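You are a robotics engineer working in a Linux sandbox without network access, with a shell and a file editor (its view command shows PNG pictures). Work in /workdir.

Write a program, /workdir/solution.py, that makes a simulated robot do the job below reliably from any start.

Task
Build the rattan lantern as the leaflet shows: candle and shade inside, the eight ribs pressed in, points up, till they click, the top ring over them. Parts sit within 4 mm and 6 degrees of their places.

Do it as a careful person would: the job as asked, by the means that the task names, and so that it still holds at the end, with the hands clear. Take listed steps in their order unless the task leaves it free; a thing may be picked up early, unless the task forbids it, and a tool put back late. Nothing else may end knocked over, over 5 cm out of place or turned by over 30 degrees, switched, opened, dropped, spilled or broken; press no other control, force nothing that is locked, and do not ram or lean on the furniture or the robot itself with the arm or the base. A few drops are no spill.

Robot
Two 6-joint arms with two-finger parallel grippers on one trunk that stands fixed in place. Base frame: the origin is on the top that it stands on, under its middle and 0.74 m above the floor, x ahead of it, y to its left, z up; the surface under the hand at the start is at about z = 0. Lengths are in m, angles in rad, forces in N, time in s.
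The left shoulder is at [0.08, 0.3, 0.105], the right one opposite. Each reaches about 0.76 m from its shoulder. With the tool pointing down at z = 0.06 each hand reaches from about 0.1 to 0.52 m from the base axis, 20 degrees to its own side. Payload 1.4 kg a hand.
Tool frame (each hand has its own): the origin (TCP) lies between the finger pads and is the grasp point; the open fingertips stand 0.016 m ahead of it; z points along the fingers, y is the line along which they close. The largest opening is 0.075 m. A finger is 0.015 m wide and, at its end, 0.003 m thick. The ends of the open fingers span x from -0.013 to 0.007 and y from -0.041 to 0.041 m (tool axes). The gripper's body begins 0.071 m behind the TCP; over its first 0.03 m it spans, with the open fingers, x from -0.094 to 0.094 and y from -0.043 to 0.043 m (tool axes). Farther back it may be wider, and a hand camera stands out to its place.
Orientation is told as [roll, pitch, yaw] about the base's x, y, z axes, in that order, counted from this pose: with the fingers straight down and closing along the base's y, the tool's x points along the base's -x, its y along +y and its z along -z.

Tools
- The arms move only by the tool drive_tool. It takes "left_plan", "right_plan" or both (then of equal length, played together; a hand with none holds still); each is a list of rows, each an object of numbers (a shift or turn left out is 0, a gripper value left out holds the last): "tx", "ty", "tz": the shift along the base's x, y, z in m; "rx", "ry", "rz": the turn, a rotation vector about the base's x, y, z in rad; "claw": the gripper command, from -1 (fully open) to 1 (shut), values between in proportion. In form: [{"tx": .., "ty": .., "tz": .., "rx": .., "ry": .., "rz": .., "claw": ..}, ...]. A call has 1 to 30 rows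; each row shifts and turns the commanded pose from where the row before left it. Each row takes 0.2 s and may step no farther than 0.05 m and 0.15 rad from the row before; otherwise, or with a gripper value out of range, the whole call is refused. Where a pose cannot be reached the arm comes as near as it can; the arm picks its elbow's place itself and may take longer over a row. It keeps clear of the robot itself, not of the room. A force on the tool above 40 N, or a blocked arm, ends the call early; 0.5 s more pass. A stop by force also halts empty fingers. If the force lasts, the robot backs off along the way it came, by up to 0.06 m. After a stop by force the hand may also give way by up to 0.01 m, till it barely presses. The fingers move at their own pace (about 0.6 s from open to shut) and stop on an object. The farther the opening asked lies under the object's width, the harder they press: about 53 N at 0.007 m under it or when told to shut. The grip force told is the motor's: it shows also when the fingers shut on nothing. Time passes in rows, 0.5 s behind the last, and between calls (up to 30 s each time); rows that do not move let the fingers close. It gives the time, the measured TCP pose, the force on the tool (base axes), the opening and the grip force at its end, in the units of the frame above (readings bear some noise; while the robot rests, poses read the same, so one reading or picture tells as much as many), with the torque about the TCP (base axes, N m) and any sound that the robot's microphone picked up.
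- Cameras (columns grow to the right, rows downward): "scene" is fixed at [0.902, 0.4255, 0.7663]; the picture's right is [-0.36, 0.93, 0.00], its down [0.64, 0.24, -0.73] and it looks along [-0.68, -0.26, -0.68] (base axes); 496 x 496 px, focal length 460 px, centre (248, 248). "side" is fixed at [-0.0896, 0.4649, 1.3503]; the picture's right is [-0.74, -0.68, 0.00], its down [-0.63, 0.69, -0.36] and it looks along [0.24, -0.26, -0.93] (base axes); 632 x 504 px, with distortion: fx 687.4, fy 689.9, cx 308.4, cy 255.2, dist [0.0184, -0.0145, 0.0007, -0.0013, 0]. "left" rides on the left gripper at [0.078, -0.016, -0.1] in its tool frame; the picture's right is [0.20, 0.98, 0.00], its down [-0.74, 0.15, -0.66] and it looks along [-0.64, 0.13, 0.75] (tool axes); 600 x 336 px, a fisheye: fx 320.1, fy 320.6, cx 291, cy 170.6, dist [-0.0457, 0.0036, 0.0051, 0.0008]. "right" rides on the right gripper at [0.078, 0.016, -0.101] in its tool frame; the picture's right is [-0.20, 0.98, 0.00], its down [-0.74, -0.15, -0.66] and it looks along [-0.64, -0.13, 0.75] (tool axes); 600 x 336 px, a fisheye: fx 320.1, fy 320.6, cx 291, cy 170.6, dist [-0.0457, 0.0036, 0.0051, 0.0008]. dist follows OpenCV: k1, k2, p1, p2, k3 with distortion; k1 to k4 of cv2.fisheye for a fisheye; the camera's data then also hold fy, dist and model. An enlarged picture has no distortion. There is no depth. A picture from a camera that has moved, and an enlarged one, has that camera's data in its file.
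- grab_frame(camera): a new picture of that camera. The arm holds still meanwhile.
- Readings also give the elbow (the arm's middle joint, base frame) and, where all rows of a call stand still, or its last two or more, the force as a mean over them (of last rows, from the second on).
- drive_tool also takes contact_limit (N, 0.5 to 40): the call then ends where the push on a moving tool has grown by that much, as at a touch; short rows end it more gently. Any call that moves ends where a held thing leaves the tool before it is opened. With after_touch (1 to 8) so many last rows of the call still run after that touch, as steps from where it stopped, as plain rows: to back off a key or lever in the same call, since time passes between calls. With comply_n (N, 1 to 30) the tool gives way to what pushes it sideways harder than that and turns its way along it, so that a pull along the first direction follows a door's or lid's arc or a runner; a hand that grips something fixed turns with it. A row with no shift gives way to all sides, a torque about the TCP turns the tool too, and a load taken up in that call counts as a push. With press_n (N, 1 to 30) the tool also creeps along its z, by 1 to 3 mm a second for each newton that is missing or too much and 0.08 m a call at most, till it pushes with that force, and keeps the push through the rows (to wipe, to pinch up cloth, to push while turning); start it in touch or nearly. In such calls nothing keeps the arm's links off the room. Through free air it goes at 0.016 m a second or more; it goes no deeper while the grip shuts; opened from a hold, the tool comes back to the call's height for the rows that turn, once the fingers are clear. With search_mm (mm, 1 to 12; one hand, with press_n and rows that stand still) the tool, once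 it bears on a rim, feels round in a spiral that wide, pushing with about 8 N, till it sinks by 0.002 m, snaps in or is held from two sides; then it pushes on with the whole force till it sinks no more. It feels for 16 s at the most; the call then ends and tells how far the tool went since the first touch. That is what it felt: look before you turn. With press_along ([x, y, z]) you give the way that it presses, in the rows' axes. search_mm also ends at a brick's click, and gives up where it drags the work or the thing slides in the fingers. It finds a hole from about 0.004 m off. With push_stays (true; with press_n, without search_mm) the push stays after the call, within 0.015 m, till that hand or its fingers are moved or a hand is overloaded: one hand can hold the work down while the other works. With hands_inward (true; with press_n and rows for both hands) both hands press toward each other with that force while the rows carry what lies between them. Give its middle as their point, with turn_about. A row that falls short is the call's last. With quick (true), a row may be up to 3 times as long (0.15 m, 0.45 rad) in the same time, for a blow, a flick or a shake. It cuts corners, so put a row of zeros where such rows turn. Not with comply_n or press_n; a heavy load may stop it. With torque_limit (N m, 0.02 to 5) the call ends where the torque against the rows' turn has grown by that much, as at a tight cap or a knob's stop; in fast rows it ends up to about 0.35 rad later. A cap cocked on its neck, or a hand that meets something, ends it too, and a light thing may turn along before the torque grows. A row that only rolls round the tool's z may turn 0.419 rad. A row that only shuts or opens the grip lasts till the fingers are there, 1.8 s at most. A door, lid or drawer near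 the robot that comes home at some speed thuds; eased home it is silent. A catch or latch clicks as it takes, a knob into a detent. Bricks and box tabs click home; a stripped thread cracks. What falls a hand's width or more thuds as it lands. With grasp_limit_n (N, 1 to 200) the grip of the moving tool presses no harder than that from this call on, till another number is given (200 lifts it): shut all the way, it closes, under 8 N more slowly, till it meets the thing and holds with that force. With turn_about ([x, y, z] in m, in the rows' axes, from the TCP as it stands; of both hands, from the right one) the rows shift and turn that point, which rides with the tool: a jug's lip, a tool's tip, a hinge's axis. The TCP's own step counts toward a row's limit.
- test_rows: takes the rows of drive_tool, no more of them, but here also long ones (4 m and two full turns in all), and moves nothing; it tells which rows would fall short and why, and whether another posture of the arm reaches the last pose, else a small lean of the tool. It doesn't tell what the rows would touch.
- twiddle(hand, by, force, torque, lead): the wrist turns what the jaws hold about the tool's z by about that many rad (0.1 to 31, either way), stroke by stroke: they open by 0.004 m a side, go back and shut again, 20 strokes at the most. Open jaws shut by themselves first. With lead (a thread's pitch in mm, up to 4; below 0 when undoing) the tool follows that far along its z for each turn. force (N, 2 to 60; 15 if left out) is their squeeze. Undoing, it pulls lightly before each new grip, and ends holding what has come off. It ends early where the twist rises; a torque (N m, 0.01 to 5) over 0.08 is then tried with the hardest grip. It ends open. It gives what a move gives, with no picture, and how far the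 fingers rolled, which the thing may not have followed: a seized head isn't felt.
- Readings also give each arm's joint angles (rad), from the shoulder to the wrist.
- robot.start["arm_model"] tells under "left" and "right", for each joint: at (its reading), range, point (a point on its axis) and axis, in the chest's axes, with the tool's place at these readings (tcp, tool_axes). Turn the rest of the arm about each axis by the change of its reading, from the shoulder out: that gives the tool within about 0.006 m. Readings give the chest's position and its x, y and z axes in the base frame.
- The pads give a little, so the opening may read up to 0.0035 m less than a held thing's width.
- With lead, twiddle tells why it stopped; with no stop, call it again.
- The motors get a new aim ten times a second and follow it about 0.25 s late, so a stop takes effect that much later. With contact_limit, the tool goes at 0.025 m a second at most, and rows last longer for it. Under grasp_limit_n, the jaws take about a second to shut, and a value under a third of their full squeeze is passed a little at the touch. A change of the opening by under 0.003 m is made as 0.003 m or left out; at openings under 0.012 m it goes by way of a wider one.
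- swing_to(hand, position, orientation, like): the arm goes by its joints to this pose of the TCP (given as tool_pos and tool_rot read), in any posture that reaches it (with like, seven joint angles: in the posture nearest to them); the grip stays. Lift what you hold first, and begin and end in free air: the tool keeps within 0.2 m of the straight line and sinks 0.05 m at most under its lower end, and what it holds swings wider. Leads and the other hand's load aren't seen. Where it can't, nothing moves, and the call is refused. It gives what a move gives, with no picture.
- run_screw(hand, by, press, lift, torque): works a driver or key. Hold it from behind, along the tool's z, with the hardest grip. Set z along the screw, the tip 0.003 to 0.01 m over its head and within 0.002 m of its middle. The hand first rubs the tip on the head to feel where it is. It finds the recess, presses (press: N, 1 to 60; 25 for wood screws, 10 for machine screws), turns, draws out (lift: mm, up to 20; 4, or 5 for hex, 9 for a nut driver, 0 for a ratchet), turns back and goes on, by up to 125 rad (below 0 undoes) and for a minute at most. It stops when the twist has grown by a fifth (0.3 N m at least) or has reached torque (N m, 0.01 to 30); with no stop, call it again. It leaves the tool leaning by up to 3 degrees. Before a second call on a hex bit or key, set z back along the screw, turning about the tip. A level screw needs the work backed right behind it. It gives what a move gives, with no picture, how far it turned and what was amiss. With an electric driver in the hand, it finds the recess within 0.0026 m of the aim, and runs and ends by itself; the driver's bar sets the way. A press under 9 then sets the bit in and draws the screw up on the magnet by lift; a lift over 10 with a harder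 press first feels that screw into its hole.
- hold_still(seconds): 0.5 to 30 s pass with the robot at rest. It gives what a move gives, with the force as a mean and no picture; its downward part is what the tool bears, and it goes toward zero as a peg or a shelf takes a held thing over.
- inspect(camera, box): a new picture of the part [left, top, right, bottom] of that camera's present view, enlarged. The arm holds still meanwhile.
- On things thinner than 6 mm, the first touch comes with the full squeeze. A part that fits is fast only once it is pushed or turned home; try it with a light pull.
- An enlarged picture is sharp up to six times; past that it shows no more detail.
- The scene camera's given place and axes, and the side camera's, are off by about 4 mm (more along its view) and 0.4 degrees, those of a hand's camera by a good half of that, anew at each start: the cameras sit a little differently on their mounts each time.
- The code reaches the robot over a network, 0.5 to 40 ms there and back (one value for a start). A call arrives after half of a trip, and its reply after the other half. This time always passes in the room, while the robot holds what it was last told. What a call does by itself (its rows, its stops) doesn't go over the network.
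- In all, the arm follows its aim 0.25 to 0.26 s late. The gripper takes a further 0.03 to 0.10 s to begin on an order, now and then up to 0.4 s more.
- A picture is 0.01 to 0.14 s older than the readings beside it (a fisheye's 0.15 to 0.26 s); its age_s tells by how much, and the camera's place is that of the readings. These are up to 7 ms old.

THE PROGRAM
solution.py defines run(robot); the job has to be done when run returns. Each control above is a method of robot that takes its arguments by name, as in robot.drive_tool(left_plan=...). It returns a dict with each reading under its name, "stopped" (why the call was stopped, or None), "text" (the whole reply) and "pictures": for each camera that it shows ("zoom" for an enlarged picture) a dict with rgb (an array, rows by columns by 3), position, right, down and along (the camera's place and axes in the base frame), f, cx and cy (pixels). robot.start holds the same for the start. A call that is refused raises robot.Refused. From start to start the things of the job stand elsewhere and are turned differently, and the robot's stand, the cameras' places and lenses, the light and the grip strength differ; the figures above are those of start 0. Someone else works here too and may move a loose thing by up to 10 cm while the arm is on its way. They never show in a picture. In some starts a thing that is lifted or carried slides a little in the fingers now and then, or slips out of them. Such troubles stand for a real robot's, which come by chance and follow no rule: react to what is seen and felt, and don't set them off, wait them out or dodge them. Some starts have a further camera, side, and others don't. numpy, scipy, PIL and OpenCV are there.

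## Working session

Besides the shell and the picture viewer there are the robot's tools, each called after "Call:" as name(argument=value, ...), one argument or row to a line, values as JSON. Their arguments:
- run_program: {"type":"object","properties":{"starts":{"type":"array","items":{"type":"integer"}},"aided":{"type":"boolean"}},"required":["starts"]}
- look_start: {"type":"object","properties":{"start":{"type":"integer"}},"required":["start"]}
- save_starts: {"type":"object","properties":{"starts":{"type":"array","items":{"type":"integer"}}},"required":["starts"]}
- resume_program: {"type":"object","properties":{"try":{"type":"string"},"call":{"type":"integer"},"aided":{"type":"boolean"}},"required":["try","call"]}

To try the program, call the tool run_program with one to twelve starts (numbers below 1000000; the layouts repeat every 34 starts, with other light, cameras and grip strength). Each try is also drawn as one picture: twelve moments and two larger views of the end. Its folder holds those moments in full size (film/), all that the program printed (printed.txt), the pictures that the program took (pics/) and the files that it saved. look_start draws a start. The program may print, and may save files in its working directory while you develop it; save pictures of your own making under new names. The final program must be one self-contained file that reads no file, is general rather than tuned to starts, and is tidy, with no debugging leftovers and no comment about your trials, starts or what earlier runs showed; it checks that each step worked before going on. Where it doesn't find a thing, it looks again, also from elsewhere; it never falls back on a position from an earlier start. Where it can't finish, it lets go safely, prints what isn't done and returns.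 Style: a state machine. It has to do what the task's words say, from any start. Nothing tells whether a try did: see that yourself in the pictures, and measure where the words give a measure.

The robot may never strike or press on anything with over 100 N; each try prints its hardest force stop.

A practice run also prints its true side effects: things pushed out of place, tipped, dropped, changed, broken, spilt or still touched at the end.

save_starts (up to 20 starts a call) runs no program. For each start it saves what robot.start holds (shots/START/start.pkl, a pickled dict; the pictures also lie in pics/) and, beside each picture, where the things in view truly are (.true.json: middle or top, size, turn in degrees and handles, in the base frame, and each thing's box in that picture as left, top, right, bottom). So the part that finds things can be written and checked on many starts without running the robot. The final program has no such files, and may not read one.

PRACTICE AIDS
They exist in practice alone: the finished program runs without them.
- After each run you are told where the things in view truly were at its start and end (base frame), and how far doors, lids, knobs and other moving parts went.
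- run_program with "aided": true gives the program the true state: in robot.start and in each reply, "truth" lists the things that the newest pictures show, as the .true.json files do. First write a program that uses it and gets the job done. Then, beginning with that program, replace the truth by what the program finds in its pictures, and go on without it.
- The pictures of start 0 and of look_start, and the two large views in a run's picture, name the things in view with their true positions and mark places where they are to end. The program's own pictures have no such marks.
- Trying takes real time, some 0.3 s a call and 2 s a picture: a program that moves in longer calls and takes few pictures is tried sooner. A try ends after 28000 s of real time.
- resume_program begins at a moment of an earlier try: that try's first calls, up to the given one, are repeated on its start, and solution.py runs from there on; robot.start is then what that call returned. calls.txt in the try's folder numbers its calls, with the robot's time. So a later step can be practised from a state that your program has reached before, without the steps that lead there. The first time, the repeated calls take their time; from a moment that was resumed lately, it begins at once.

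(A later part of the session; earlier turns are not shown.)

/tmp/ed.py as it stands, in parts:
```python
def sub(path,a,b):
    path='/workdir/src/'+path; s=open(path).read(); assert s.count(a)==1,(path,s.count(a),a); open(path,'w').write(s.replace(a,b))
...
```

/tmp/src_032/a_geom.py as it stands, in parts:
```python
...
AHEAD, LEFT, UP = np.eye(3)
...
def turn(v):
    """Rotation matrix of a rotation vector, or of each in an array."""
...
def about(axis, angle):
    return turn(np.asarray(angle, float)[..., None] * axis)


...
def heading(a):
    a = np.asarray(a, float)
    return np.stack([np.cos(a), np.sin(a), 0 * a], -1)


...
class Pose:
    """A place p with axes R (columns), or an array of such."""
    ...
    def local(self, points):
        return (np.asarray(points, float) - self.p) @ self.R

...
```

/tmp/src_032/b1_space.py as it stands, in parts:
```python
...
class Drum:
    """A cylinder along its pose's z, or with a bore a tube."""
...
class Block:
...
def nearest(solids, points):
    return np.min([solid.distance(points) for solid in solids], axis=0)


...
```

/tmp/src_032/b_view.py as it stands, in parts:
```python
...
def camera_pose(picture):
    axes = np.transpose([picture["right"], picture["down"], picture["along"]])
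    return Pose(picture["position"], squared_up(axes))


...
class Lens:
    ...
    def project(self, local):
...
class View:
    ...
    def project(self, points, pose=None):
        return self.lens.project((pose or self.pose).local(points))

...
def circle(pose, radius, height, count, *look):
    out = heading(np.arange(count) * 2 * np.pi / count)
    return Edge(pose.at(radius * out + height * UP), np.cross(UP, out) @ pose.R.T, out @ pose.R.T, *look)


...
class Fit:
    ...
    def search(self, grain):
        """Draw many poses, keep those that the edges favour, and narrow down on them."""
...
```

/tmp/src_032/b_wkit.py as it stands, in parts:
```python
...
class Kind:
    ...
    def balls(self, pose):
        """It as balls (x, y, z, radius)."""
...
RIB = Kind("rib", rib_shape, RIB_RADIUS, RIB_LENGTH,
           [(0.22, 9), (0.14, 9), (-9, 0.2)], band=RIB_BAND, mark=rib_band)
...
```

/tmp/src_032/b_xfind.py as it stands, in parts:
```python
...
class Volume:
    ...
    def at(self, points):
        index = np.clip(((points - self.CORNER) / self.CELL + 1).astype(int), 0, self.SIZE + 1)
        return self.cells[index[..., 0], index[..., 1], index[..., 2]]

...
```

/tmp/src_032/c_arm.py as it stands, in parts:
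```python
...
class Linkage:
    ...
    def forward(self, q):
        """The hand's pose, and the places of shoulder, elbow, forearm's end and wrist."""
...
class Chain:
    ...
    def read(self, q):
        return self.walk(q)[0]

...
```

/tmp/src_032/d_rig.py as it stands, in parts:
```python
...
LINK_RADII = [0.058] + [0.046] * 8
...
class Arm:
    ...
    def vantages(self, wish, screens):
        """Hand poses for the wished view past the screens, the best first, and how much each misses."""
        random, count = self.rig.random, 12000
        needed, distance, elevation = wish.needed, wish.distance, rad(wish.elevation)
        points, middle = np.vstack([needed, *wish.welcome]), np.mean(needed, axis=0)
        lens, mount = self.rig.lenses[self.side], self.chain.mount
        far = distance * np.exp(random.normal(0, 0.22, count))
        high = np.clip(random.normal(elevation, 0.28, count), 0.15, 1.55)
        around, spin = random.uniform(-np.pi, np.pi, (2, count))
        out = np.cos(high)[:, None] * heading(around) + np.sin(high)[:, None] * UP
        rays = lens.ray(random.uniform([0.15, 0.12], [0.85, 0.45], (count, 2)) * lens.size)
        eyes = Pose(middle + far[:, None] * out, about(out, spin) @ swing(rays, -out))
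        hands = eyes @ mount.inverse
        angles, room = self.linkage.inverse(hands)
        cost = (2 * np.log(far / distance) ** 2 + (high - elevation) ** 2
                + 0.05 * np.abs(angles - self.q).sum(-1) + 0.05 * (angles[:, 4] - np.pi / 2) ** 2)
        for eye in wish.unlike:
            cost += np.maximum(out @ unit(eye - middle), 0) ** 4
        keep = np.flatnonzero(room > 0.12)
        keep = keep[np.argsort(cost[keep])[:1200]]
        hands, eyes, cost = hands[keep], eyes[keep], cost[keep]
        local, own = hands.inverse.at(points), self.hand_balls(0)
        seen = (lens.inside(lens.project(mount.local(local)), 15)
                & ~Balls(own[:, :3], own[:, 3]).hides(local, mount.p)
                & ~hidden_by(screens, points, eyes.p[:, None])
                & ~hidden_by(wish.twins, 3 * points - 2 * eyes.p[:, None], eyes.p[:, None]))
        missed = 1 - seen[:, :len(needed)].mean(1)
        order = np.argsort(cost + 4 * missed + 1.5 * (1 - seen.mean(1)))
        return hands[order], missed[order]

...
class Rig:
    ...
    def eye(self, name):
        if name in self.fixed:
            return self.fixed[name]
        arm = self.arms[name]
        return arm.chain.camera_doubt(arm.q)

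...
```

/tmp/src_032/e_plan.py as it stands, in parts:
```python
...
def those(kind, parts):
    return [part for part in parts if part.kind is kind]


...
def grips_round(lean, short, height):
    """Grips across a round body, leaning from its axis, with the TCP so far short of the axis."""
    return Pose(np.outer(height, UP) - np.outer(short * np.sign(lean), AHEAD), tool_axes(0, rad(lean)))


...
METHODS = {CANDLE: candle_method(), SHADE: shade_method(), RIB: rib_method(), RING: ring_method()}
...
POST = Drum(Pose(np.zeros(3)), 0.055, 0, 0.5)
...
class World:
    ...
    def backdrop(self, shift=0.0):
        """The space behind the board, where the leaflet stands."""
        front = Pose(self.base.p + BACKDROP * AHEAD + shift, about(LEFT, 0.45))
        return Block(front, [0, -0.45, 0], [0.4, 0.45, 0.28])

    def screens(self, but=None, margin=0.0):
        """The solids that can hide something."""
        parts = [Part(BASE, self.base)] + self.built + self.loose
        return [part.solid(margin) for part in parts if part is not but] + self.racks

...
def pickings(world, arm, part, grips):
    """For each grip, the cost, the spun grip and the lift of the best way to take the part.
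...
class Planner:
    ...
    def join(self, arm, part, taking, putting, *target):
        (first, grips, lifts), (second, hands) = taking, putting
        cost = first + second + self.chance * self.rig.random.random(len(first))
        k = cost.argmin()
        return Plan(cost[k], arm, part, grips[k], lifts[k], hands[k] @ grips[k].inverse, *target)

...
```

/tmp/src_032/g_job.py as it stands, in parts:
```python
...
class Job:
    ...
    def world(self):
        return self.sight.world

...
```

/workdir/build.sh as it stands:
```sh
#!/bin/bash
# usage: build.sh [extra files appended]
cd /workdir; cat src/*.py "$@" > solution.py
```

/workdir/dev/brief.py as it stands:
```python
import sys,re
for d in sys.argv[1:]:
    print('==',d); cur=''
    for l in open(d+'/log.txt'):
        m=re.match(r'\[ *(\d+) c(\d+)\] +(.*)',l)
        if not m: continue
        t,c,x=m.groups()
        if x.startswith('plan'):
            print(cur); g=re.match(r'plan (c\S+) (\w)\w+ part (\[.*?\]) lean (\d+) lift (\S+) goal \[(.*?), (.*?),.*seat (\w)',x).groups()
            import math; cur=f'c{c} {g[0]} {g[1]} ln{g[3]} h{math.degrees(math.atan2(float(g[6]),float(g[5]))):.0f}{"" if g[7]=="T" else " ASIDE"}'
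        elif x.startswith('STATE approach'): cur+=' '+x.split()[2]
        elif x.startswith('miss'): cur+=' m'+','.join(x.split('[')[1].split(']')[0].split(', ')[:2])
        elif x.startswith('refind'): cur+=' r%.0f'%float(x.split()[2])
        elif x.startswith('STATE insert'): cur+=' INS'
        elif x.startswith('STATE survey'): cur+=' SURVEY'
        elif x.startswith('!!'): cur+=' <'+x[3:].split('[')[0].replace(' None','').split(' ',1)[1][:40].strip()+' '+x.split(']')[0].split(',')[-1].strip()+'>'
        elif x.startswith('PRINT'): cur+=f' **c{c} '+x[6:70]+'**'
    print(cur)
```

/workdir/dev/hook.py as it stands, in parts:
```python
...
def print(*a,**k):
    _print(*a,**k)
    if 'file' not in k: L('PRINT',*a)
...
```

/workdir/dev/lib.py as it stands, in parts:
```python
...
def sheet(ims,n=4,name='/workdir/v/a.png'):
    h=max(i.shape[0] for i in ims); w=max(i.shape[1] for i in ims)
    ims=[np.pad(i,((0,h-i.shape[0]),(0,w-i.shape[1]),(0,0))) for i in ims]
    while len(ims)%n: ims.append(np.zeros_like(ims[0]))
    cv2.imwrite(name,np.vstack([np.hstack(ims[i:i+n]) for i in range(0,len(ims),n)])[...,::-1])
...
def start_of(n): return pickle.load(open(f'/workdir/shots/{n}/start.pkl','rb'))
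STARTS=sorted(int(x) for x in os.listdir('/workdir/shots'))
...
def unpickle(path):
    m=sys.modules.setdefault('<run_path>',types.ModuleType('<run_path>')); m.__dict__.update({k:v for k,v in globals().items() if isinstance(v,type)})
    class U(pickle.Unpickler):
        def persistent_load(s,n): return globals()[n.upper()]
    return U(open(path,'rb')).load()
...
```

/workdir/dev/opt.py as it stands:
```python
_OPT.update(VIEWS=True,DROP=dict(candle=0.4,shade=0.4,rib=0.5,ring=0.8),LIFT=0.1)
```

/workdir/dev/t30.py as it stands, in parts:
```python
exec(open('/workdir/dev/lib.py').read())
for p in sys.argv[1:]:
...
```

Call:
run_program(
  starts=[0],
  aided=true,
)

```text
start 0: the program ran to its end; ended at 13 s after 263 calls; force stops 0; side effects: none; picture: runs/034_start0/film.png
truly, at the start (base frame, m): battery candle middle [0.251, 0.382, 0.047], turned -117.0 degrees; woven shade middle [0.229, 0.511, 0.062], turned 80.0 degrees; top ring middle [0.395, 0.345, 0.017], turned -90.0 degrees; cane rib middle [0.285, -0.04, 0.084], turned -90.0 degrees; cane rib middle [0.285, -0.095, 0.084], turned -90.0 degrees; cane rib middle [0.285, -0.15, 0.084], turned -90.0 degrees; cane rib middle [0.285, -0.205, 0.084], turned -90.0 degrees; cane rib middle [0.37, -0.04, 0.084], turned -90.0 degrees; cane rib middle [0.37, -0.095, 0.084], turned -90.0 degrees; cane rib middle [0.37, -0.15, 0.084], turned -90.0 degrees; cane rib middle [0.37, -0.205, 0.084], turned -90.0 degrees; lantern base middle [0.32, 0.15, 0.024], turned -90.0 degrees; lantern work board middle [0.34, 0.15, 0.018], turned -90.0 degrees; leaflet middle [0.626, 0.228, 0.133], turned -88.0 degrees; teal work t-shirt middle [0.466, 0.698, 0.046], its own corners (two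 of the hem, then the upper outer ends) [[0.509, 0.797, 0.002], [0.49, 0.765, 0.002], [0.426, 0.795, 0.031], [0.44, 0.794, 0.004]], the middle of its top edge [0.445, 0.64, 0.079], 12% lying open
truly, at the end (base frame, m): battery candle middle [0.251, 0.382, 0.047], turned -117.0 degrees; woven shade middle [0.229, 0.511, 0.062], turned 80.0 degrees; top ring middle [0.395, 0.345, 0.017], turned -90.0 degrees; cane rib middle [0.285, -0.04, 0.084], turned -90.0 degrees; cane rib middle [0.285, -0.095, 0.084], turned -90.0 degrees; cane rib middle [0.285, -0.15, 0.084], turned -90.0 degrees; cane rib middle [0.285, -0.205, 0.084], turned -90.0 degrees; cane rib middle [0.37, -0.04, 0.084], turned -90.0 degrees; cane rib middle [0.37, -0.095, 0.084], turned -90.0 degrees; cane rib middle [0.37, -0.15, 0.084], turned -90.0 degrees; cane rib middle [0.37, -0.205, 0.084], turned -90.0 degrees; lantern base middle [0.32, 0.15, 0.024], turned -90.0 degrees; lantern work board middle [0.34, 0.15, 0.018], turned -90.0 degrees; leaflet middle [0.626, 0.228, 0.133], turned -88.0 degrees
every row is in reach ['stopped', 'text', 'every row is in reach', 'truth', 'pictures']
left hand would fall short: row 20, 21, 22, 23, 24, 25 (row 20: the arm would meet the robot's body; short by 0.006 m and 0.017 rad; no clear posture reaches the last pose from here) ['stopped', 'text', 'left hand would fall short', 'truth', 'pictures']
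left hand would fall short: row 22, 23, 24, 25 (row 22: the arm would meet the robot's body; short by 0.01 m and 0.017 rad; no clear posture reaches the last pose from here) ['stopped', 'text', 'left hand would fall short', 'truth', 'pictures']
left hand would fall short: row 21, 22, 23, 24, 25 (row 21: the arm would meet the robot's body; short by 0.004 m and 0.017 rad; no clear posture reaches the last pose from here; it does with the tool turned by [0.244, 0.052, 0.052] rad about the base axes) ['stopped', 'text', 'left hand would fall short', 'truth', 'pictures']
260 26.975188732147217
```

```bash
cd /workdir && cat > dev/t31.py <<'EOF'
exec(open('/workdir/dev/lib.py').read())
import re
job,n,name=unpickle('runs/033_start150/st_657_choose.pkl'); arm=job.rig.arms['left']
data=pickle.load(open('runs/034_start0/probe.pkl','rb'))
from collections import Counter
print(Counter(re.sub(r'[-\d.]+|, ','',t)[:90] for _,t in data))
P=[];O=[]
for qs,t in data:
    m=re.search(r'\(row (\d+): the arm would meet',t); hands=arm.linkage.forward(qs)[0]
    c,r=arm.balls(hands,0.032); ax=np.hypot(c[...,0],c[...,1])-r
    own=(nearest([arm.column,arm.plinth],c)-r)[:,len(LINK_RADII):]
    k=int(m.group(1))-1 if m else None
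    if k is None:
        kk=ax.min(1).argmin(); P.append((0,ax[kk].min(),ax[kk].min(),c[kk,ax[kk].argmin(),2],ax[kk].argmin(),own.min())); continue
    j=ax[k].argmin(); jo=own[k].argmin()
    if ax[k].min()-0.04<own[k].min(): P.append((1,ax[k-1].min(),ax[k].min(),c[k,j,2],j,own[k].min()))
    else: O.append((own[k-1].min(),own[k].min(),*(c[k,jo+9]-arm.foot),jo))
P=np.array(P);O=np.array(O)
print('blocked near post: before, at, z, ball, own'); B=P[P[:,0]==1]; B=B[np.argsort(B[:,3])]
for b in B: print((b[1:4]*1e3).round(),int(b[4]),round(b[5]*1e3),end=' | ')
print('\nfree: min axis dist, z'); F=P[P[:,0]==0]
print(sorted((round(f[1]*1e3),round(f[3]*1e3)) for f in F)[:25], sorted(round(f[5]*1e3) for f in F)[:20])
print('own'); O=O[np.argsort(-O[:,1])]
for o in O[:45]: print((o[:5]*1e3).round(),int(o[5]),end=' | ')
EOF
python3 dev/t31.py
```

```text
Counter({"left hand would fall short: row  (row : the arm would meet the robot's body; short by  m a": 160, 'every row is in reach': 100})
blocked near post: before, at, z, ball, own
[55. 46. 32.] 30 107 | [49. 38. 78.] 44 53 | [31. 19. 85.] 29 100 | [55. 47. 93.] 47 112 | [ 39.  30. 127.] 58 105 | [  1.  -1. 128.] 8 -23 | [ 29.  19. 129.] 52 92 | [ 18.   5. 130.] 45 83 | [ 35.  24. 132.] 47 162 | [ 13.   8. 133.] 48 95 | [ 39.  36. 154.] 28 17 | [  4.  -7. 155.] 49 105 | [ 15.   4. 156.] 49 54 | [ 48.  38. 157.] 48 21 | [ 38.  34. 159.] 72 141 | [  1.  -9. 162.] 45 73 | [ -1.  -9. 163.] 8 -15 | [  1.  -6. 166.] 45 89 | [ 21.   7. 174.] 49 50 | [ 17.  25. 176.] 51 84 | [  6.  -6. 180.] 64 100 | [  1.  -7. 181.] 49 65 | [  4.   6. 184.] 72 178 | [-16. -34. 187.] 8 33 | [ 56.  48. 190.] 72 133 | [  5.  -0. 196.] 58 139 | [ -8.  -1. 202.] 49 138 | [-32. -21. 206.] 8 2 | [ 15.   0. 207.] 5 3 | [  5.  -3. 211.] 37 93 | [ -4. -15. 214.]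 61 97 | [ -8. -15. 217.] 62 83 | [-32. -38. 222.] 8 102 | [ -8.  -8. 231.] 52 81 | [  9.  -2. 231.] 63 76 | [-16. -20. 233.] 61 88 | [-35. -15. 234.] 8 9 | [  5.  -2. 235.] 48 102 | [ 12.   1. 236.] 8 99 | [  1. -12. 237.] 8 70 | [ -4. -13. 242.] 64 126 | [-22. -32. 249.] 8 43 | [-11. -10. 251.] 55 147 | [-10.  -6. 254.] 8 55 | [-36. -28. 264.] 8 72 | [  9.   0. 269.] 8 111 | [-19. -33. 274.] 8 89 | [-13.  -6. 277.] 8 110 | [-21. -41. 287.] 4 120 | [-16. -21. 288.] 8 80 | [-17. -24. 288.] 8 78 | [-10. -22. 295.] 61 99 | [-17. -29. 295.] 61 148 | [-16. -31. 298.] 5 93 | [ -4. -16. 299.] 5 138 | [-42. -37. 300.] 4 111 | [ 13.   3. 302.] 5 108 | [-23.  -7. 303.] 8 67 | [-44. -31. 305.] 5 117 | [ -6. -20. 310.] 4 151 | [-10. -24. 316.] 8 110 | [ -5.  -3. 317.] 8 80 | [-14. -31. 320.] 5 98 | [-23. -33. 320.] 4 109 | [-13. -26. 326.] 62 150 | [-23. -36. 332.] 4 176 | [-23. -21. 333.] 3 164 | [-11.  -8. 336.] 8 104 | [-14. -24. 341.] 4 119 | [-31. -33. 341.] 5 128 | [-10. -19. 343.] 4 171 | [-42. -24. 346.] 4 149 | [ -6. -19. 348.] 5 96 | [-10.  -8. 349.] 54 107 | [-34. -34. 352.] 5 120 | [ -3.  -9. 356.] 28 100 | [-13. -26. 371.] 5 147 | [ -9. -16. 376.] 8 98 | [-15. -27. 398.] 8 97 | [-34. -26. 404.] 5 169 | 
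free: min axis dist, z
[(-38, 314), (-20, 294), (-18, 357), (-11, 259), (-10, 291), (-10, 358), (-10, 408), (-10, 413), (-8, 410), (-7, 327), (-7, 346), (-5, 266), (-5, 361), (-4, 226), (-4, 373), (1, 419), (2, 341), (4, 196), (7, 334), (8, 479), (9, 152), (11, 301), (13, 335), (14, 341), (14, 444)] [-36, -26, -23, -23, -22, -21, -21, -17, -14, -13, -13, -12, -11, -9, -8, -8, -8, -7, -6, -4]
own
[  3.   4.  37.  76. 145.] 63 | [ 10.   4.  75.  18. 100.] 51 | [10.  2. 63.  9. 20.] 21 | [  5.  -0.  60. -42. 128.] 51 | [ -5.  -2.  71. -11. 149.] 49 | [  5.  -3.  53. -69.  60.] 11 | [  2.  -3.  71.  30. 147.] 63 | [  2.  -3.  69. -16. 139.] 49 | [ 4. -4. 54. 21. 69.] 1 | [ -1.  -4.  60. -46. 104.] 63 | [ -3.  -8.   2. -72. 122.] 63 | [ -7.  -8.  63.  34. 188.] 63 | [ -2.  -9.  77. -29. 250.] 54 | [ -6. -10.  50. -99.  66.] 38 | [-10. -11.  34. -60. 128.] 63 | [ -5. -12.  56. -39. 181.] 63 | [  -6.  -12.   33. -101.   54.] 20 | [  -6.  -12.   10. -108.   48.] 21 | [ -9. -14.  39. -86.  53.] 4 | [ -8. -14.  12. -65. 155.] 63 | [ -6. -14.  40. -87.  38.] 20 | [ -7. -15.  44. -16.  35.] 21 | [-10. -16.   1. -64. 175.] 63 | [  -7.  -16.   12. -104.   50.] 21 | [ -4. -16. -40. -99.  68.] 63 | [-13. -17.  55.  12. 139.] 51 | [ -7. -18.  36. -42.  18.] 21 | [-14. -18.  60. -13. 177.] 63 | [-10. -18. -28. -94.  48.] 21 | [ -12.  -19.   33. -102.   40.] 25 | [-16. -19.  44. -43. 176.] 63 | [-12. -19.  61.  -3. 157.] 63 | [ -9. -19.  40.  15.  33.] 1 | [-22. -19.  55.   5. 167.] 49 | [-17. -20.  48. -37. 153.] 63 | [-23. -20.  32. -51. 202.] 63 | [ -8. -20.  34. -61.  25.] 21 | [ -9. -20.  34. -59.  36.] 1 | [-15. -21.  20. -55. 166.] 63 | [-23. -22.  50.  29. 168.] 63 | [-22. -22. -21.  53. 169.] 63 | [-18. -24.  48. -14. 181.] 51 | [-19. -24.  50.   5. 178.] 49 | [-20. -25.  41.  37.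 164.] 63 | [-20. -25.  60. -30. 234.] 54 | 
```

```bash
cd /workdir && cat > dev/t32.py <<'EOF'
exec(open('/workdir/dev/lib.py').read())
import re
job,n,name=unpickle('runs/033_start150/st_657_choose.pkl'); arm=job.rig.arms['left']
data=pickle.load(open('runs/034_start0/probe.pkl','rb'))
BL=[];FR=[]
for qs,t in data:
    m=re.search(r'\(row (\d+): the arm would meet',t); hands=arm.linkage.forward(qs)[0]
    c,r=arm.balls(hands,0.032)
    own=(nearest([arm.column,arm.plinth],c)-r)[:,len(LINK_RADII):].min(1)
    k=int(m.group(1))-1 if m else 25
    FR+=list(c[max(k-4,0):k])
    if m and own[k]>0.006: BL.append(c[k])
BL=np.array(BL);FR=np.array(FR); print(len(BL),len(FR))
res=[]
for lx in np.arange(-0.4,0.11,0.05):
  for ly in (-0.1,-0.05,0,0.05,0.1):
    for R in (0.02,0.03,0.04):
      for fr,fh in ((0.05,0.05),(0.05,0.09),(0.055,0.04),(0.055,0.09)):
        S=[Drum(Pose(np.zeros(3)),fr,0,fh),Drum(Pose(np.zeros(3),turn(np.array([-ly,lx,0.]))),R,0,0.8)]
        b=(nearest(S,BL)-r).min(1); f=(nearest(S,FR)-r).min(1)
        res.append(((b>0.002).sum()*5+(f<0).sum(),(b>0.002).sum(),(f<0).sum(),round(lx,2),ly,R,fr,fh,round(b.max()*1e3)))
for x in sorted(res)[:14]: print(x)
S=[Drum(Pose(np.zeros(3)),0.055,0,0.09),Drum(Pose(np.zeros(3),turn(np.array([0,-.15,0.]))),0.03,0,0.8)]
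b=(nearest(S,BL)-r); 
for k in np.argsort(-b.min(1))[:10]: print(round(b[k].min()*1e3),b[k].argmin(),(BL[k,b[k].argmin()]*1e3).round())
EOF
python3 dev/t32.py; grep -n "POST" src/*.py
```

```text
76 1040
(np.int64(68), np.int64(1), np.int64(63), np.float64(-0.3), 0, 0.04, 0.05, 0.09, 4)
(np.int64(76), np.int64(4), np.int64(56), np.float64(-0.3), -0.05, 0.04, 0.05, 0.09, 4)
(np.int64(77), np.int64(0), np.int64(77), np.float64(-0.3), 0, 0.04, 0.055, 0.09, 2)
(np.int64(77), np.int64(9), np.int64(32), np.float64(-0.3), 0, 0.04, 0.05, 0.05, 9)
(np.int64(78), np.int64(4), np.int64(58), np.float64(-0.25), 0, 0.03, 0.05, 0.09, 7)
(np.int64(80), np.int64(6), np.int64(50), np.float64(-0.25), -0.1, 0.04, 0.05, 0.05, 6)
(np.int64(81), np.int64(8), np.int64(41), np.float64(-0.3), 0.05, 0.04, 0.05, 0.05, 9)
(np.int64(83), np.int64(2), np.int64(73), np.float64(-0.3), 0.05, 0.04, 0.05, 0.09, 4)
(np.int64(86), np.int64(4), np.int64(66), np.float64(-0.25), -0.05, 0.04, 0.05, 0.05, 5)
(np.int64(87), np.int64(2), np.int64(77), np.float64(-0.25), -0.1, 0.04, 0.05, 0.09, 4)
(np.int64(87), np.int64(3), np.int64(72), np.float64(-0.3), -0.05, 0.04, 0.055, 0.09, 4)
(np.int64(87), np.int64(3), np.int64(72), np.float64(-0.25), 0.05, 0.03, 0.05, 0.09, 4)
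(np.int64(87), np.int64(4), np.int64(67), np.float64(-0.25), -0.05, 0.04, 0.055, 0.04, 7)
(np.int64(87), np.int64(9), np.int64(42), np.float64(-0.3), 0.05, 0.04, 0.055, 0.04, 9)
-1 17 [32. 49. 85.]
-6 48 [ 13.  15. 133.]
-6 29 [ -2.  20. 123.]
-6 30 [44. 26. 45.]
-7 47 [56. 18. 93.]
-7 34 [10. 42. 86.]
-8 33 [ 40. -29.  50.]
-8 30 [19. 12. 84.]
-8 47 [  5.  15. 170.]
-9 48 [  9.  21. 116.]
src/e_plan.py:98:POST = Drum(Pose(np.zeros(3)), 0.055, 0, 0.5)
src/e_plan.py:132:        return self.screens(but) + flames + sides + [collar, POST, self.backdrop(leeway * AHEAD)]
src/f_sight.py:17:        known = self.world.obstacles() if self.world else [POST]
src/f_sight.py:175:                taken = world.screens() + [POST, world.backdrop(0.012 * UP)]
```

```bash
cd /workdir && cat > dev/t33.py <<'EOF'
exec(open('/workdir/dev/lib.py').read())
ims=[]
for n in STARTS[::5][:8]:
    s=start_of(n)
    for cam in ('side',):
        p=s['pictures'][cam]; lens=Lens(p); eye=camera_pose(p); im=p['rgb'].copy()
        for z in np.arange(0,0.8,0.05):
            pts=Pose(np.zeros(3),about(LEFT,-0.28)).at(z*UP+0.042*heading(np.arange(0,6.28,.3)))
            for u in lens.project(eye.local(pts)): cv2.circle(im,tuple(int(a) for a in u),1,(0,255,255),-1)
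        ims.append(cv2.resize(im,(400,320)))
sheet(ims,4)
EOF
python3 dev/t33.py
```

```text
(no output)
```

View /workdir/v/a.png

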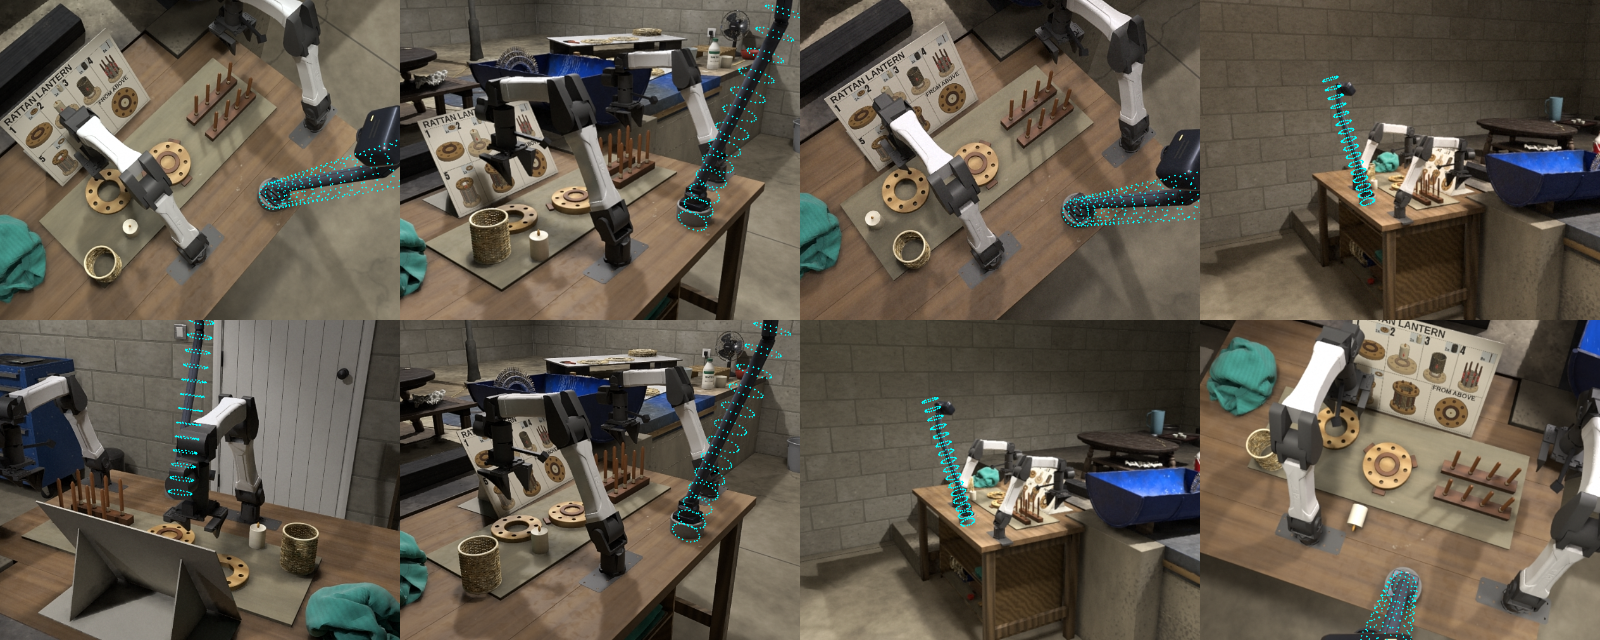

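```bash
cd /workdir && python3 - <<'EOF'
exec(open('/tmp/ed.py').read())
sub('e_plan.py',"POST = Drum(Pose(np.zeros(3)), 0.055, 0, 0.5)\n","MAST = [Drum(Pose(np.zeros(3)), 0.05, 0, 0.09), Drum(Pose(0.05 * UP, about(LEFT, -0.29)), 0.032, 0, 0.8)]\n")
sub('e_plan.py',"flames + sides + [collar, POST, self.backdrop(leeway * AHEAD)]","flames + sides + MAST + [collar, self.backdrop(leeway * AHEAD)]")
sub('f_sight.py',"if self.world else [POST]","if self.world else MAST")
sub('f_sight.py',"world.screens() + [POST, world.backdrop(0.012 * UP)]","world.screens() + MAST + [world.backdrop(0.012 * UP)]")
sub('d_rig.py',"keep = np.flatnonzero(room > 0.12)\n","keep = np.flatnonzero((room > 0.12) & (np.minimum(hands.p, eyes.p)[:, 0] > 0.04))\n")
EOF
cat > dev/t34.py <<'EOF'
exec(open('/workdir/dev/lib.py').read())
import re
job,n,name=unpickle('runs/033_start150/st_657_choose.pkl'); arm=job.rig.arms['left']; w=job.world
data=pickle.load(open('runs/034_start0/probe.pkl','rb'))
BL=[];FR=[]
for qs,t in data:
    m=re.search(r'\(row (\d+): the arm would meet',t); hands=arm.linkage.forward(qs)[0]
    c,r=arm.balls(hands,0.032)
    own=(nearest([arm.column,arm.plinth],c)-r)[:,len(LINK_RADII):].min(1)
    k=int(m.group(1))-1 if m else 25
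    FR+=list(c[max(k-4,0):k])
    if m and own[k]>0.006: BL.append(c[k])
b=(nearest(MAST,np.array(BL))-r).min(1); f=(nearest(MAST,np.array(FR))-r).min(1); print((np.sort(b)[::-1][:10]*1e3).round(),(f<0).sum())
part=those(RIB,w.loose)[0]
def ok(part):
    return any(np.isfinite(pickings(w,a,part,METHODS[part.kind].grips)[0]).any() for a in job.rig.arms.values())
print('150',ok(part)); part.pose=Pose([.048,-.01,.005],about(AHEAD,-np.pi/2)); print('159',ok(part))
for x in (0.0,0.03,0.06,0.09,0.12,0.15,0.18,0.21):
    row=''
    for y in np.arange(-0.3,0.46,0.05):
        good=tot=0
        for a in np.arange(4)*np.pi/4:
            R=about(heading(a),np.pi/2); part.pose=Pose([x,y,.006],R)@Pose(-.075*UP)
            bl=RIB.balls(part.pose)
            if (nearest(MAST+[s for A in job.rig.arms.values() for s in (Drum(Pose(A.foot),.04,0,1),Block(Pose(A.foot),[-.04,-.1,0],[.04,.1,1]))],bl[:,:3])<0.002).any(): continue
            tot+=1; good+=ok(part)
        row+=f' {good}/{tot}' if tot else '  . '
    print(x,row,flush=True)
EOF
time python3 dev/t34.py
```

```text
[ 4. -1. -2. -3. -4. -4. -5. -6. -6. -7.] 89
150 True
159 True
0.0  0/1 0/1 1/2 2/3 3/3  .   .   .  3/3 3/3 1/2 0/1 0/1 0/1 2/2 3/3
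0.03   .   .   .  2/2 3/3 1/1  .  1/1 3/3 2/2  .   .   .   .   .  2/2
0.06   .   .   .  2/3 2/3 1/2 1/1 2/2 3/3 2/3  .   .   .   .   .  3/3
0.09   .   .   .  2/2 4/4 3/3 3/3 3/3 4/4 2/2  .   .   .   .   .  2/2
0.12  0/1 0/1 2/2 3/3 4/4 4/4 3/3 4/4 4/4 3/3 2/2 0/1 0/1 0/1 2/2 3/3
0.15  0/1 1/1 2/2 3/3 4/4 4/4 4/4 4/4 4/4 3/3 2/2 1/1 0/1 1/1 2/2 3/3
0.18  3/4 4/4 4/4 4/4 4/4 4/4 4/4 4/4 4/4 4/4 2/4 2/4 3/4 4/4 4/4 4/4
0.21  3/4 3/4 4/4 4/4 4/4 4/4 4/4 4/4 4/4 4/4 2/4 2/4 4/4 4/4 4/4 4/4
real	0m9.852s
user	0m9.539s
sys	0m0.395s
```

```bash
cd /workdir && cat > dev/t35.py <<'EOF'
exec(open('/workdir/dev/lib.py').read())
job,n,name=unpickle('runs/033_start150/st_657_choose.pkl'); arm=job.rig.arms['left']; w=job.world
part=those(RIB,w.loose)[0]
lean,short,height=np.array([(a,s,h) for a in (-40,-50,-65,-90,-115,-130,-140,40,50,65,90,115,130,140) for s in (0.008,0.011) for h in (0.008,0.02,0.07,0.12,0.137)]).T
G=grips_round(lean,short,height)
for x in (0.105,0.12,0.135,0.15,0.165):
    for y in (-0.22,-0.26,-0.3,-0.34,-0.38):
        part.pose=Pose([x,y,.006],about(AHEAD,np.pi/2))@Pose(-.075*UP); s=''
        for A in job.rig.arms.values():
            c=pickings(w,A,part,G)[0]; k=np.argsort(c)[:min(3,np.isfinite(c).sum())]
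            s+=f' {A.side[0]}:'+' '.join(f'({lean[i]:.0f},{short[i]*1e3:.0f},{height[i]*1e3:.0f})' for i in k)
        print(x,y,np.isfinite(min(pickings(w,A,part,METHODS[RIB].grips)[0].min() for A in job.rig.arms.values())),s)
EOF
python3 dev/t35.py
```

```text
0.105 -0.22 False  l:(130,11,8) (130,11,20) r:
0.105 -0.26 False  l: r:
0.105 -0.3 False  l: r:
0.105 -0.34 False  l: r:
0.105 -0.38 True  l: r:(90,11,137)
0.12 -0.22 False  l:(130,11,8) (130,11,20) r:
0.12 -0.26 False  l: r:
0.12 -0.3 False  l: r:
0.12 -0.34 False  l: r:
0.12 -0.38 True  l: r:(90,11,137)
0.135 -0.22 False  l:(130,11,8) (130,11,20) r:(-90,11,8)
0.135 -0.26 False  l: r:
0.135 -0.3 False  l: r:
0.135 -0.34 False  l: r:
0.135 -0.38 True  l: r:(90,11,137) (65,11,120)
0.15 -0.22 True  l:(130,11,8) (130,11,20) (115,11,8) r:(-90,11,8) (-90,11,20)
0.15 -0.26 False  l:(130,11,8) (130,11,20) (115,11,8) r:(-115,11,8)
0.15 -0.3 False  l: r:
0.15 -0.34 True  l: r:(65,11,137)
0.15 -0.38 True  l: r:(90,11,137) (65,11,120) (90,11,120)
0.165 -0.22 True  l:(130,11,8) (130,11,20) (115,11,8) r:(-90,11,8) (-90,11,20) (-115,11,70)
0.165 -0.26 True  l:(130,11,8) (130,11,20) (115,11,8) r:(-90,11,70) (-115,11,8) (-90,11,8)
0.165 -0.3 True  l:(130,11,8) (130,11,20) r:(90,11,137) (90,11,120) (-90,11,20)
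0.165 -0.34 True  l:(130,11,8) r:(90,11,137) (90,11,120) (65,11,137)
0.165 -0.38 True  l: r:(90,11,137) (90,11,120) (115,11,137)
```

```bash
cd /workdir && echo "_OPT.update(RESUME='/workdir/runs/033_start150/st_657_choose.pkl')" > dev/opt.py && ./build.sh dev/hook.py
```

```text
(no output)
```

Call:
resume_program(
  try="033_start150",
  call=657,
)

```text
start 150: the program ran to its end; ended at 1294 s after 92 calls; force stops 0; side effects: none; picture: runs/035_start150/film.png
truly, at the start (base frame, m): battery candle middle [0.272, 0.273, 0.047], turned 35.0 degrees; woven shade middle [0.261, 0.514, 0.062], turned -21.0 degrees; top ring middle [0.395, 0.345, 0.017], turned -90.0 degrees; cane rib middle [0.285, -0.04, 0.084], turned -90.0 degrees; cane rib middle [0.285, -0.095, 0.084], turned -90.0 degrees; cane rib middle [0.285, -0.15, 0.084], turned -90.0 degrees; cane rib middle [0.285, -0.205, 0.084], turned -90.0 degrees; cane rib middle [0.37, -0.04, 0.084], turned -90.0 degrees; cane rib middle [0.37, -0.095, 0.084], turned -90.0 degrees; cane rib middle [0.37, -0.15, 0.084], turned -90.0 degrees; cane rib middle [0.37, -0.205, 0.084], turned -90.0 degrees; lantern base middle [0.32, 0.15, 0.024], turned -90.0 degrees; lantern work board middle [0.34, 0.15, 0.018], turned -90.0 degrees; leaflet middle [0.616, 0.12, 0.133], turned -95.0 degrees; teal work t-shirt middle [0.466, 0.698, 0.046], its own corners (two of the hem, then the upper outer ends) [[0.509, 0.797, 0.002], [0.49, 0.765, 0.002], [0.426, 0.795, 0.031], [0.44, 0.794, 0.004]], the middle of its top edge [0.445, 0.64, 0.079], 12% lying open
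truly, at the end (base frame, m): battery candle middle [0.322, 0.149, 0.069], turned 45.0 degrees; woven shade middle [0.323, 0.149, 0.084], turned -107.0 degrees; top ring middle [0.321, 0.15, 0.144], turned -134.0 degrees; cane rib middle [0.378, 0.151, 0.092], turned -32.0 degrees; cane rib middle [0.28, 0.189, 0.092], turned -15.0 degrees; cane rib middle [0.264, 0.149, 0.092], turned 169.0 degrees; cane rib middle [0.282, 0.109, 0.092], turned -49.0 degrees; cane rib middle [0.361, 0.191, 0.092], turned -71.0 degrees; cane rib middle [0.32, 0.207, 0.092], turned -16.0 degrees; cane rib middle [0.322, 0.093, 0.092], turned -166.0 degrees; cane rib middle [0.362, 0.11, 0.092], turned -178.0 degrees; lantern base middle [0.321, 0.15, 0.024], turned -89.0 degrees; lantern work board middle [0.34, 0.15, 0.018], turned -90.0 degrees; teal work t-shirt middle [0.466, 0.698, 0.046], its own corners (two of the hem, then the upper outer ends) [[0.509, 0.797, 0.002], [0.49, 0.765, 0.002], [0.426, 0.795, 0.031], [0.44, 0.794, 0.004]], the middle of its top edge [0.445, 0.64, 0.079], 12% lying open
The rib is laid down, to be taken anew.
All parts are in their places; 8 of 8 ribs were heard to click.
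522 s, 749 calls
```

```bash
cd /workdir && python3 dev/brief.py runs/035_start150; echo "_OPT.update(RESUME='/workdir/runs/033_start159/st_602_choose.pkl')" > dev/opt.py
```

```text
== runs/035_start150

c657 c6.6 l ln115 h102 ASIDE rib r3 r5 r2 r1 **c673 The rib is laid down, to be taken anew.**
c673 c4.7 l ln65 h-90 rib r3 r4 r3 r2 m0.8,-1.8 m-2.1,0.2 m0.3,-0.9 INS <snap 15.9>
c706 c0.9 l ln30 h0 ring r4 r1 r2 r1 m-1.3,0.6 m-3.5,0.2 m-0.2,-0.4 INS **c749 All parts are in their places; 8 of 8 ribs were heard to click.** **c749 522 s, 749 calls**
```

Call:
resume_program(
  try="033_start159",
  call=602,
)

```text
start 159: the program ran to its end; ended at 1330 s after 131 calls; force stops 0; side effects: none; picture: runs/036_start159/film.png
truly, at the start (base frame, m): battery candle middle [0.241, 0.353, 0.047], turned 81.0 degrees; woven shade middle [0.306, 0.514, 0.062], turned -141.0 degrees; top ring middle [0.395, 0.345, 0.017], turned -90.0 degrees; cane rib middle [0.285, -0.04, 0.084], turned -90.0 degrees; cane rib middle [0.285, -0.095, 0.084], turned -90.0 degrees; cane rib middle [0.285, -0.15, 0.084], turned -90.0 degrees; cane rib middle [0.285, -0.205, 0.084], turned -90.0 degrees; cane rib middle [0.37, -0.04, 0.084], turned -90.0 degrees; cane rib middle [0.37, -0.095, 0.084], turned -90.0 degrees; cane rib middle [0.37, -0.15, 0.084], turned -90.0 degrees; cane rib middle [0.37, -0.205, 0.084], turned -90.0 degrees; lantern base middle [0.32, 0.15, 0.024], turned -90.0 degrees; lantern work board middle [0.34, 0.15, 0.018], turned -90.0 degrees; leaflet middle [0.616, 0.114, 0.133], turned -88.0 degrees; teal work t-shirt middle [0.466, 0.698, 0.046], its own corners (two of the hem, then the upper outer ends) [[0.509, 0.797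, 0.002], [0.49, 0.765, 0.002], [0.426, 0.795, 0.031], [0.44, 0.794, 0.004]], the middle of its top edge [0.445, 0.64, 0.079], 12% lying open; small brown carton left bottom flap middle [0.145, 0.385, -0.212], turned to 0.0 degrees (shut 90.0, open 0.0)
truly, at the end (base frame, m): battery candle middle [0.323, 0.151, 0.069], turned 9.0 degrees; woven shade middle [0.324, 0.15, 0.084], turned 101.0 degrees; top ring middle [0.323, 0.149, 0.144], turned -136.0 degrees; cane rib middle [0.362, 0.11, 0.092], turned -72.0 degrees; cane rib middle [0.322, 0.093, 0.092], turned -179.0 degrees; cane rib middle [0.265, 0.151, 0.092], turned -31.0 degrees; cane rib middle [0.281, 0.11, 0.092], turned -69.0 degrees; cane rib middle [0.379, 0.15, 0.092], turned -39.0 degrees; cane rib middle [0.282, 0.191, 0.092], turned -32.0 degrees; cane rib middle [0.363, 0.19, 0.092], turned -61.0 degrees; cane rib middle [0.323, 0.207, 0.092], turned -16.0 degrees; lantern base middle [0.322, 0.15, 0.024], turned -90.0 degrees; lantern work board middle [0.34, 0.15, 0.018], turned -90.0 degrees; teal work t-shirt middle [0.466, 0.698, 0.046], its own corners (two of the hem, then the upper outer ends) [[0.509, 0.797, 0.002], [0.49, 0.765, 0.002], [0.426, 0.795, 0.031], [0.44, 0.794, 0.004]], the middle of its top edge [0.445, 0.64, 0.079], 12% lying open
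truly, parts that move: small brown carton left bottom flap turns from 90 (shut) to 0 (open) degrees: 0 at the start, 0 to 0 on the way, 0 at the end; small brown carton back bottom flap turns from 90 (shut) to 0 (open) degrees: 0 at the start, 0 to 0 on the way, 0 at the end; small brown carton right bottom flap turns from 90 (shut) to 0 (open) degrees: -0 at the start, -0 to -0 on the way, -0 at the end; small brown carton front bottom flap turns from 90 (shut) to 0 (open) degrees: 0 at the start, 0 to 0 on the way, 0 at the end
The rib is laid down, to be taken anew.
All parts are in their places; 8 of 8 ribs were heard to click.
532 s, 733 calls
```

```bash
cd /workdir && python3 dev/brief.py runs/036_start159; ./build.sh && rm -rf /tmp/src_036 && cp -r src /tmp/src_036 && python3 -m pyflakes solution.py 2>&1 | head; grep -n -i -E "trial|start [0-9]|run [0-9]|debug|todo|open\(|pickle|truth" solution.py; awk 'length>109' solution.py | wc -l; sed -n 1,40p solution.py
```

```text
== runs/036_start159

c602 c6.4 r ln90 h-80 ASIDE rib r4 r2 r1 r1 **c618 The rib is laid down, to be taken anew.**
c618 c3.0 r ln55 h-135 rib r4 r6 r2 r1 m-2.4,-1.8 m-0.2,-2.1 m-1.4,0.2 m0.8,-0.6 INS m-0.3,0.2 m-0.0,-1.1 m0.2,-1.8 m0.3,2.2 m-0.3,-0.5 <snap 15.3>
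c685 c1.0 l ln30 h-180 ring r2 r4 r2 r1 m0.3,-1.3 m0.2,-1.2 m-1.2,-0.3 m-0.1,0.4 INS **c733 All parts are in their places; 8 of 8 ribs were heard to click.** **c733 532 s, 733 calls**
python3.13: No module named pyflakes
0
"""Builds the rattan lantern: the candle, the shade, the eight ribs and the top ring, in this order.

The motors' readings are too rough for the fits, so the lantern's base serves as the measure. Each
hand camera looks at it from several sides, which gives the arm's errors. Parts are found by their
colours and placed by fitting their outlines. While one arm holds a part over its seat, the other
watches, and the aim is mended till part and seat line up. Job, at the end, is the state machine.
"""
from contextlib import suppress
from copy import copy
from dataclasses import dataclass
from functools import cached_property
from itertools import product
from typing import Callable

import cv2
import numpy as np
from scipy.sparse.csgraph import dijkstra

AHEAD, LEFT, UP = np.eye(3)
TOOL_DOWN = np.diag([-1.0, 1.0, -1.0])
CROSSING = -np.cross(np.eye(3)[:, None], np.eye(3)).reshape(3, 9)
rad = np.radians
norm = np.linalg.norm


# ---------------------------------------------------------------- geometry

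def turn(v):
    """Rotation matrix of a rotation vector, or of each in an array."""
    v = np.asarray(v, float)
    if v.ndim == 1:
        return cv2.Rodrigues(v)[0]
    angle, K = norm(v, axis=-1)[..., None, None], skew(unit(v))
    return np.eye(3) + np.sin(angle) * K + (1 - np.cos(angle)) * K @ K


def about(axis, angle):
    return turn(np.asarray(angle, float)[..., None] * axis)
```

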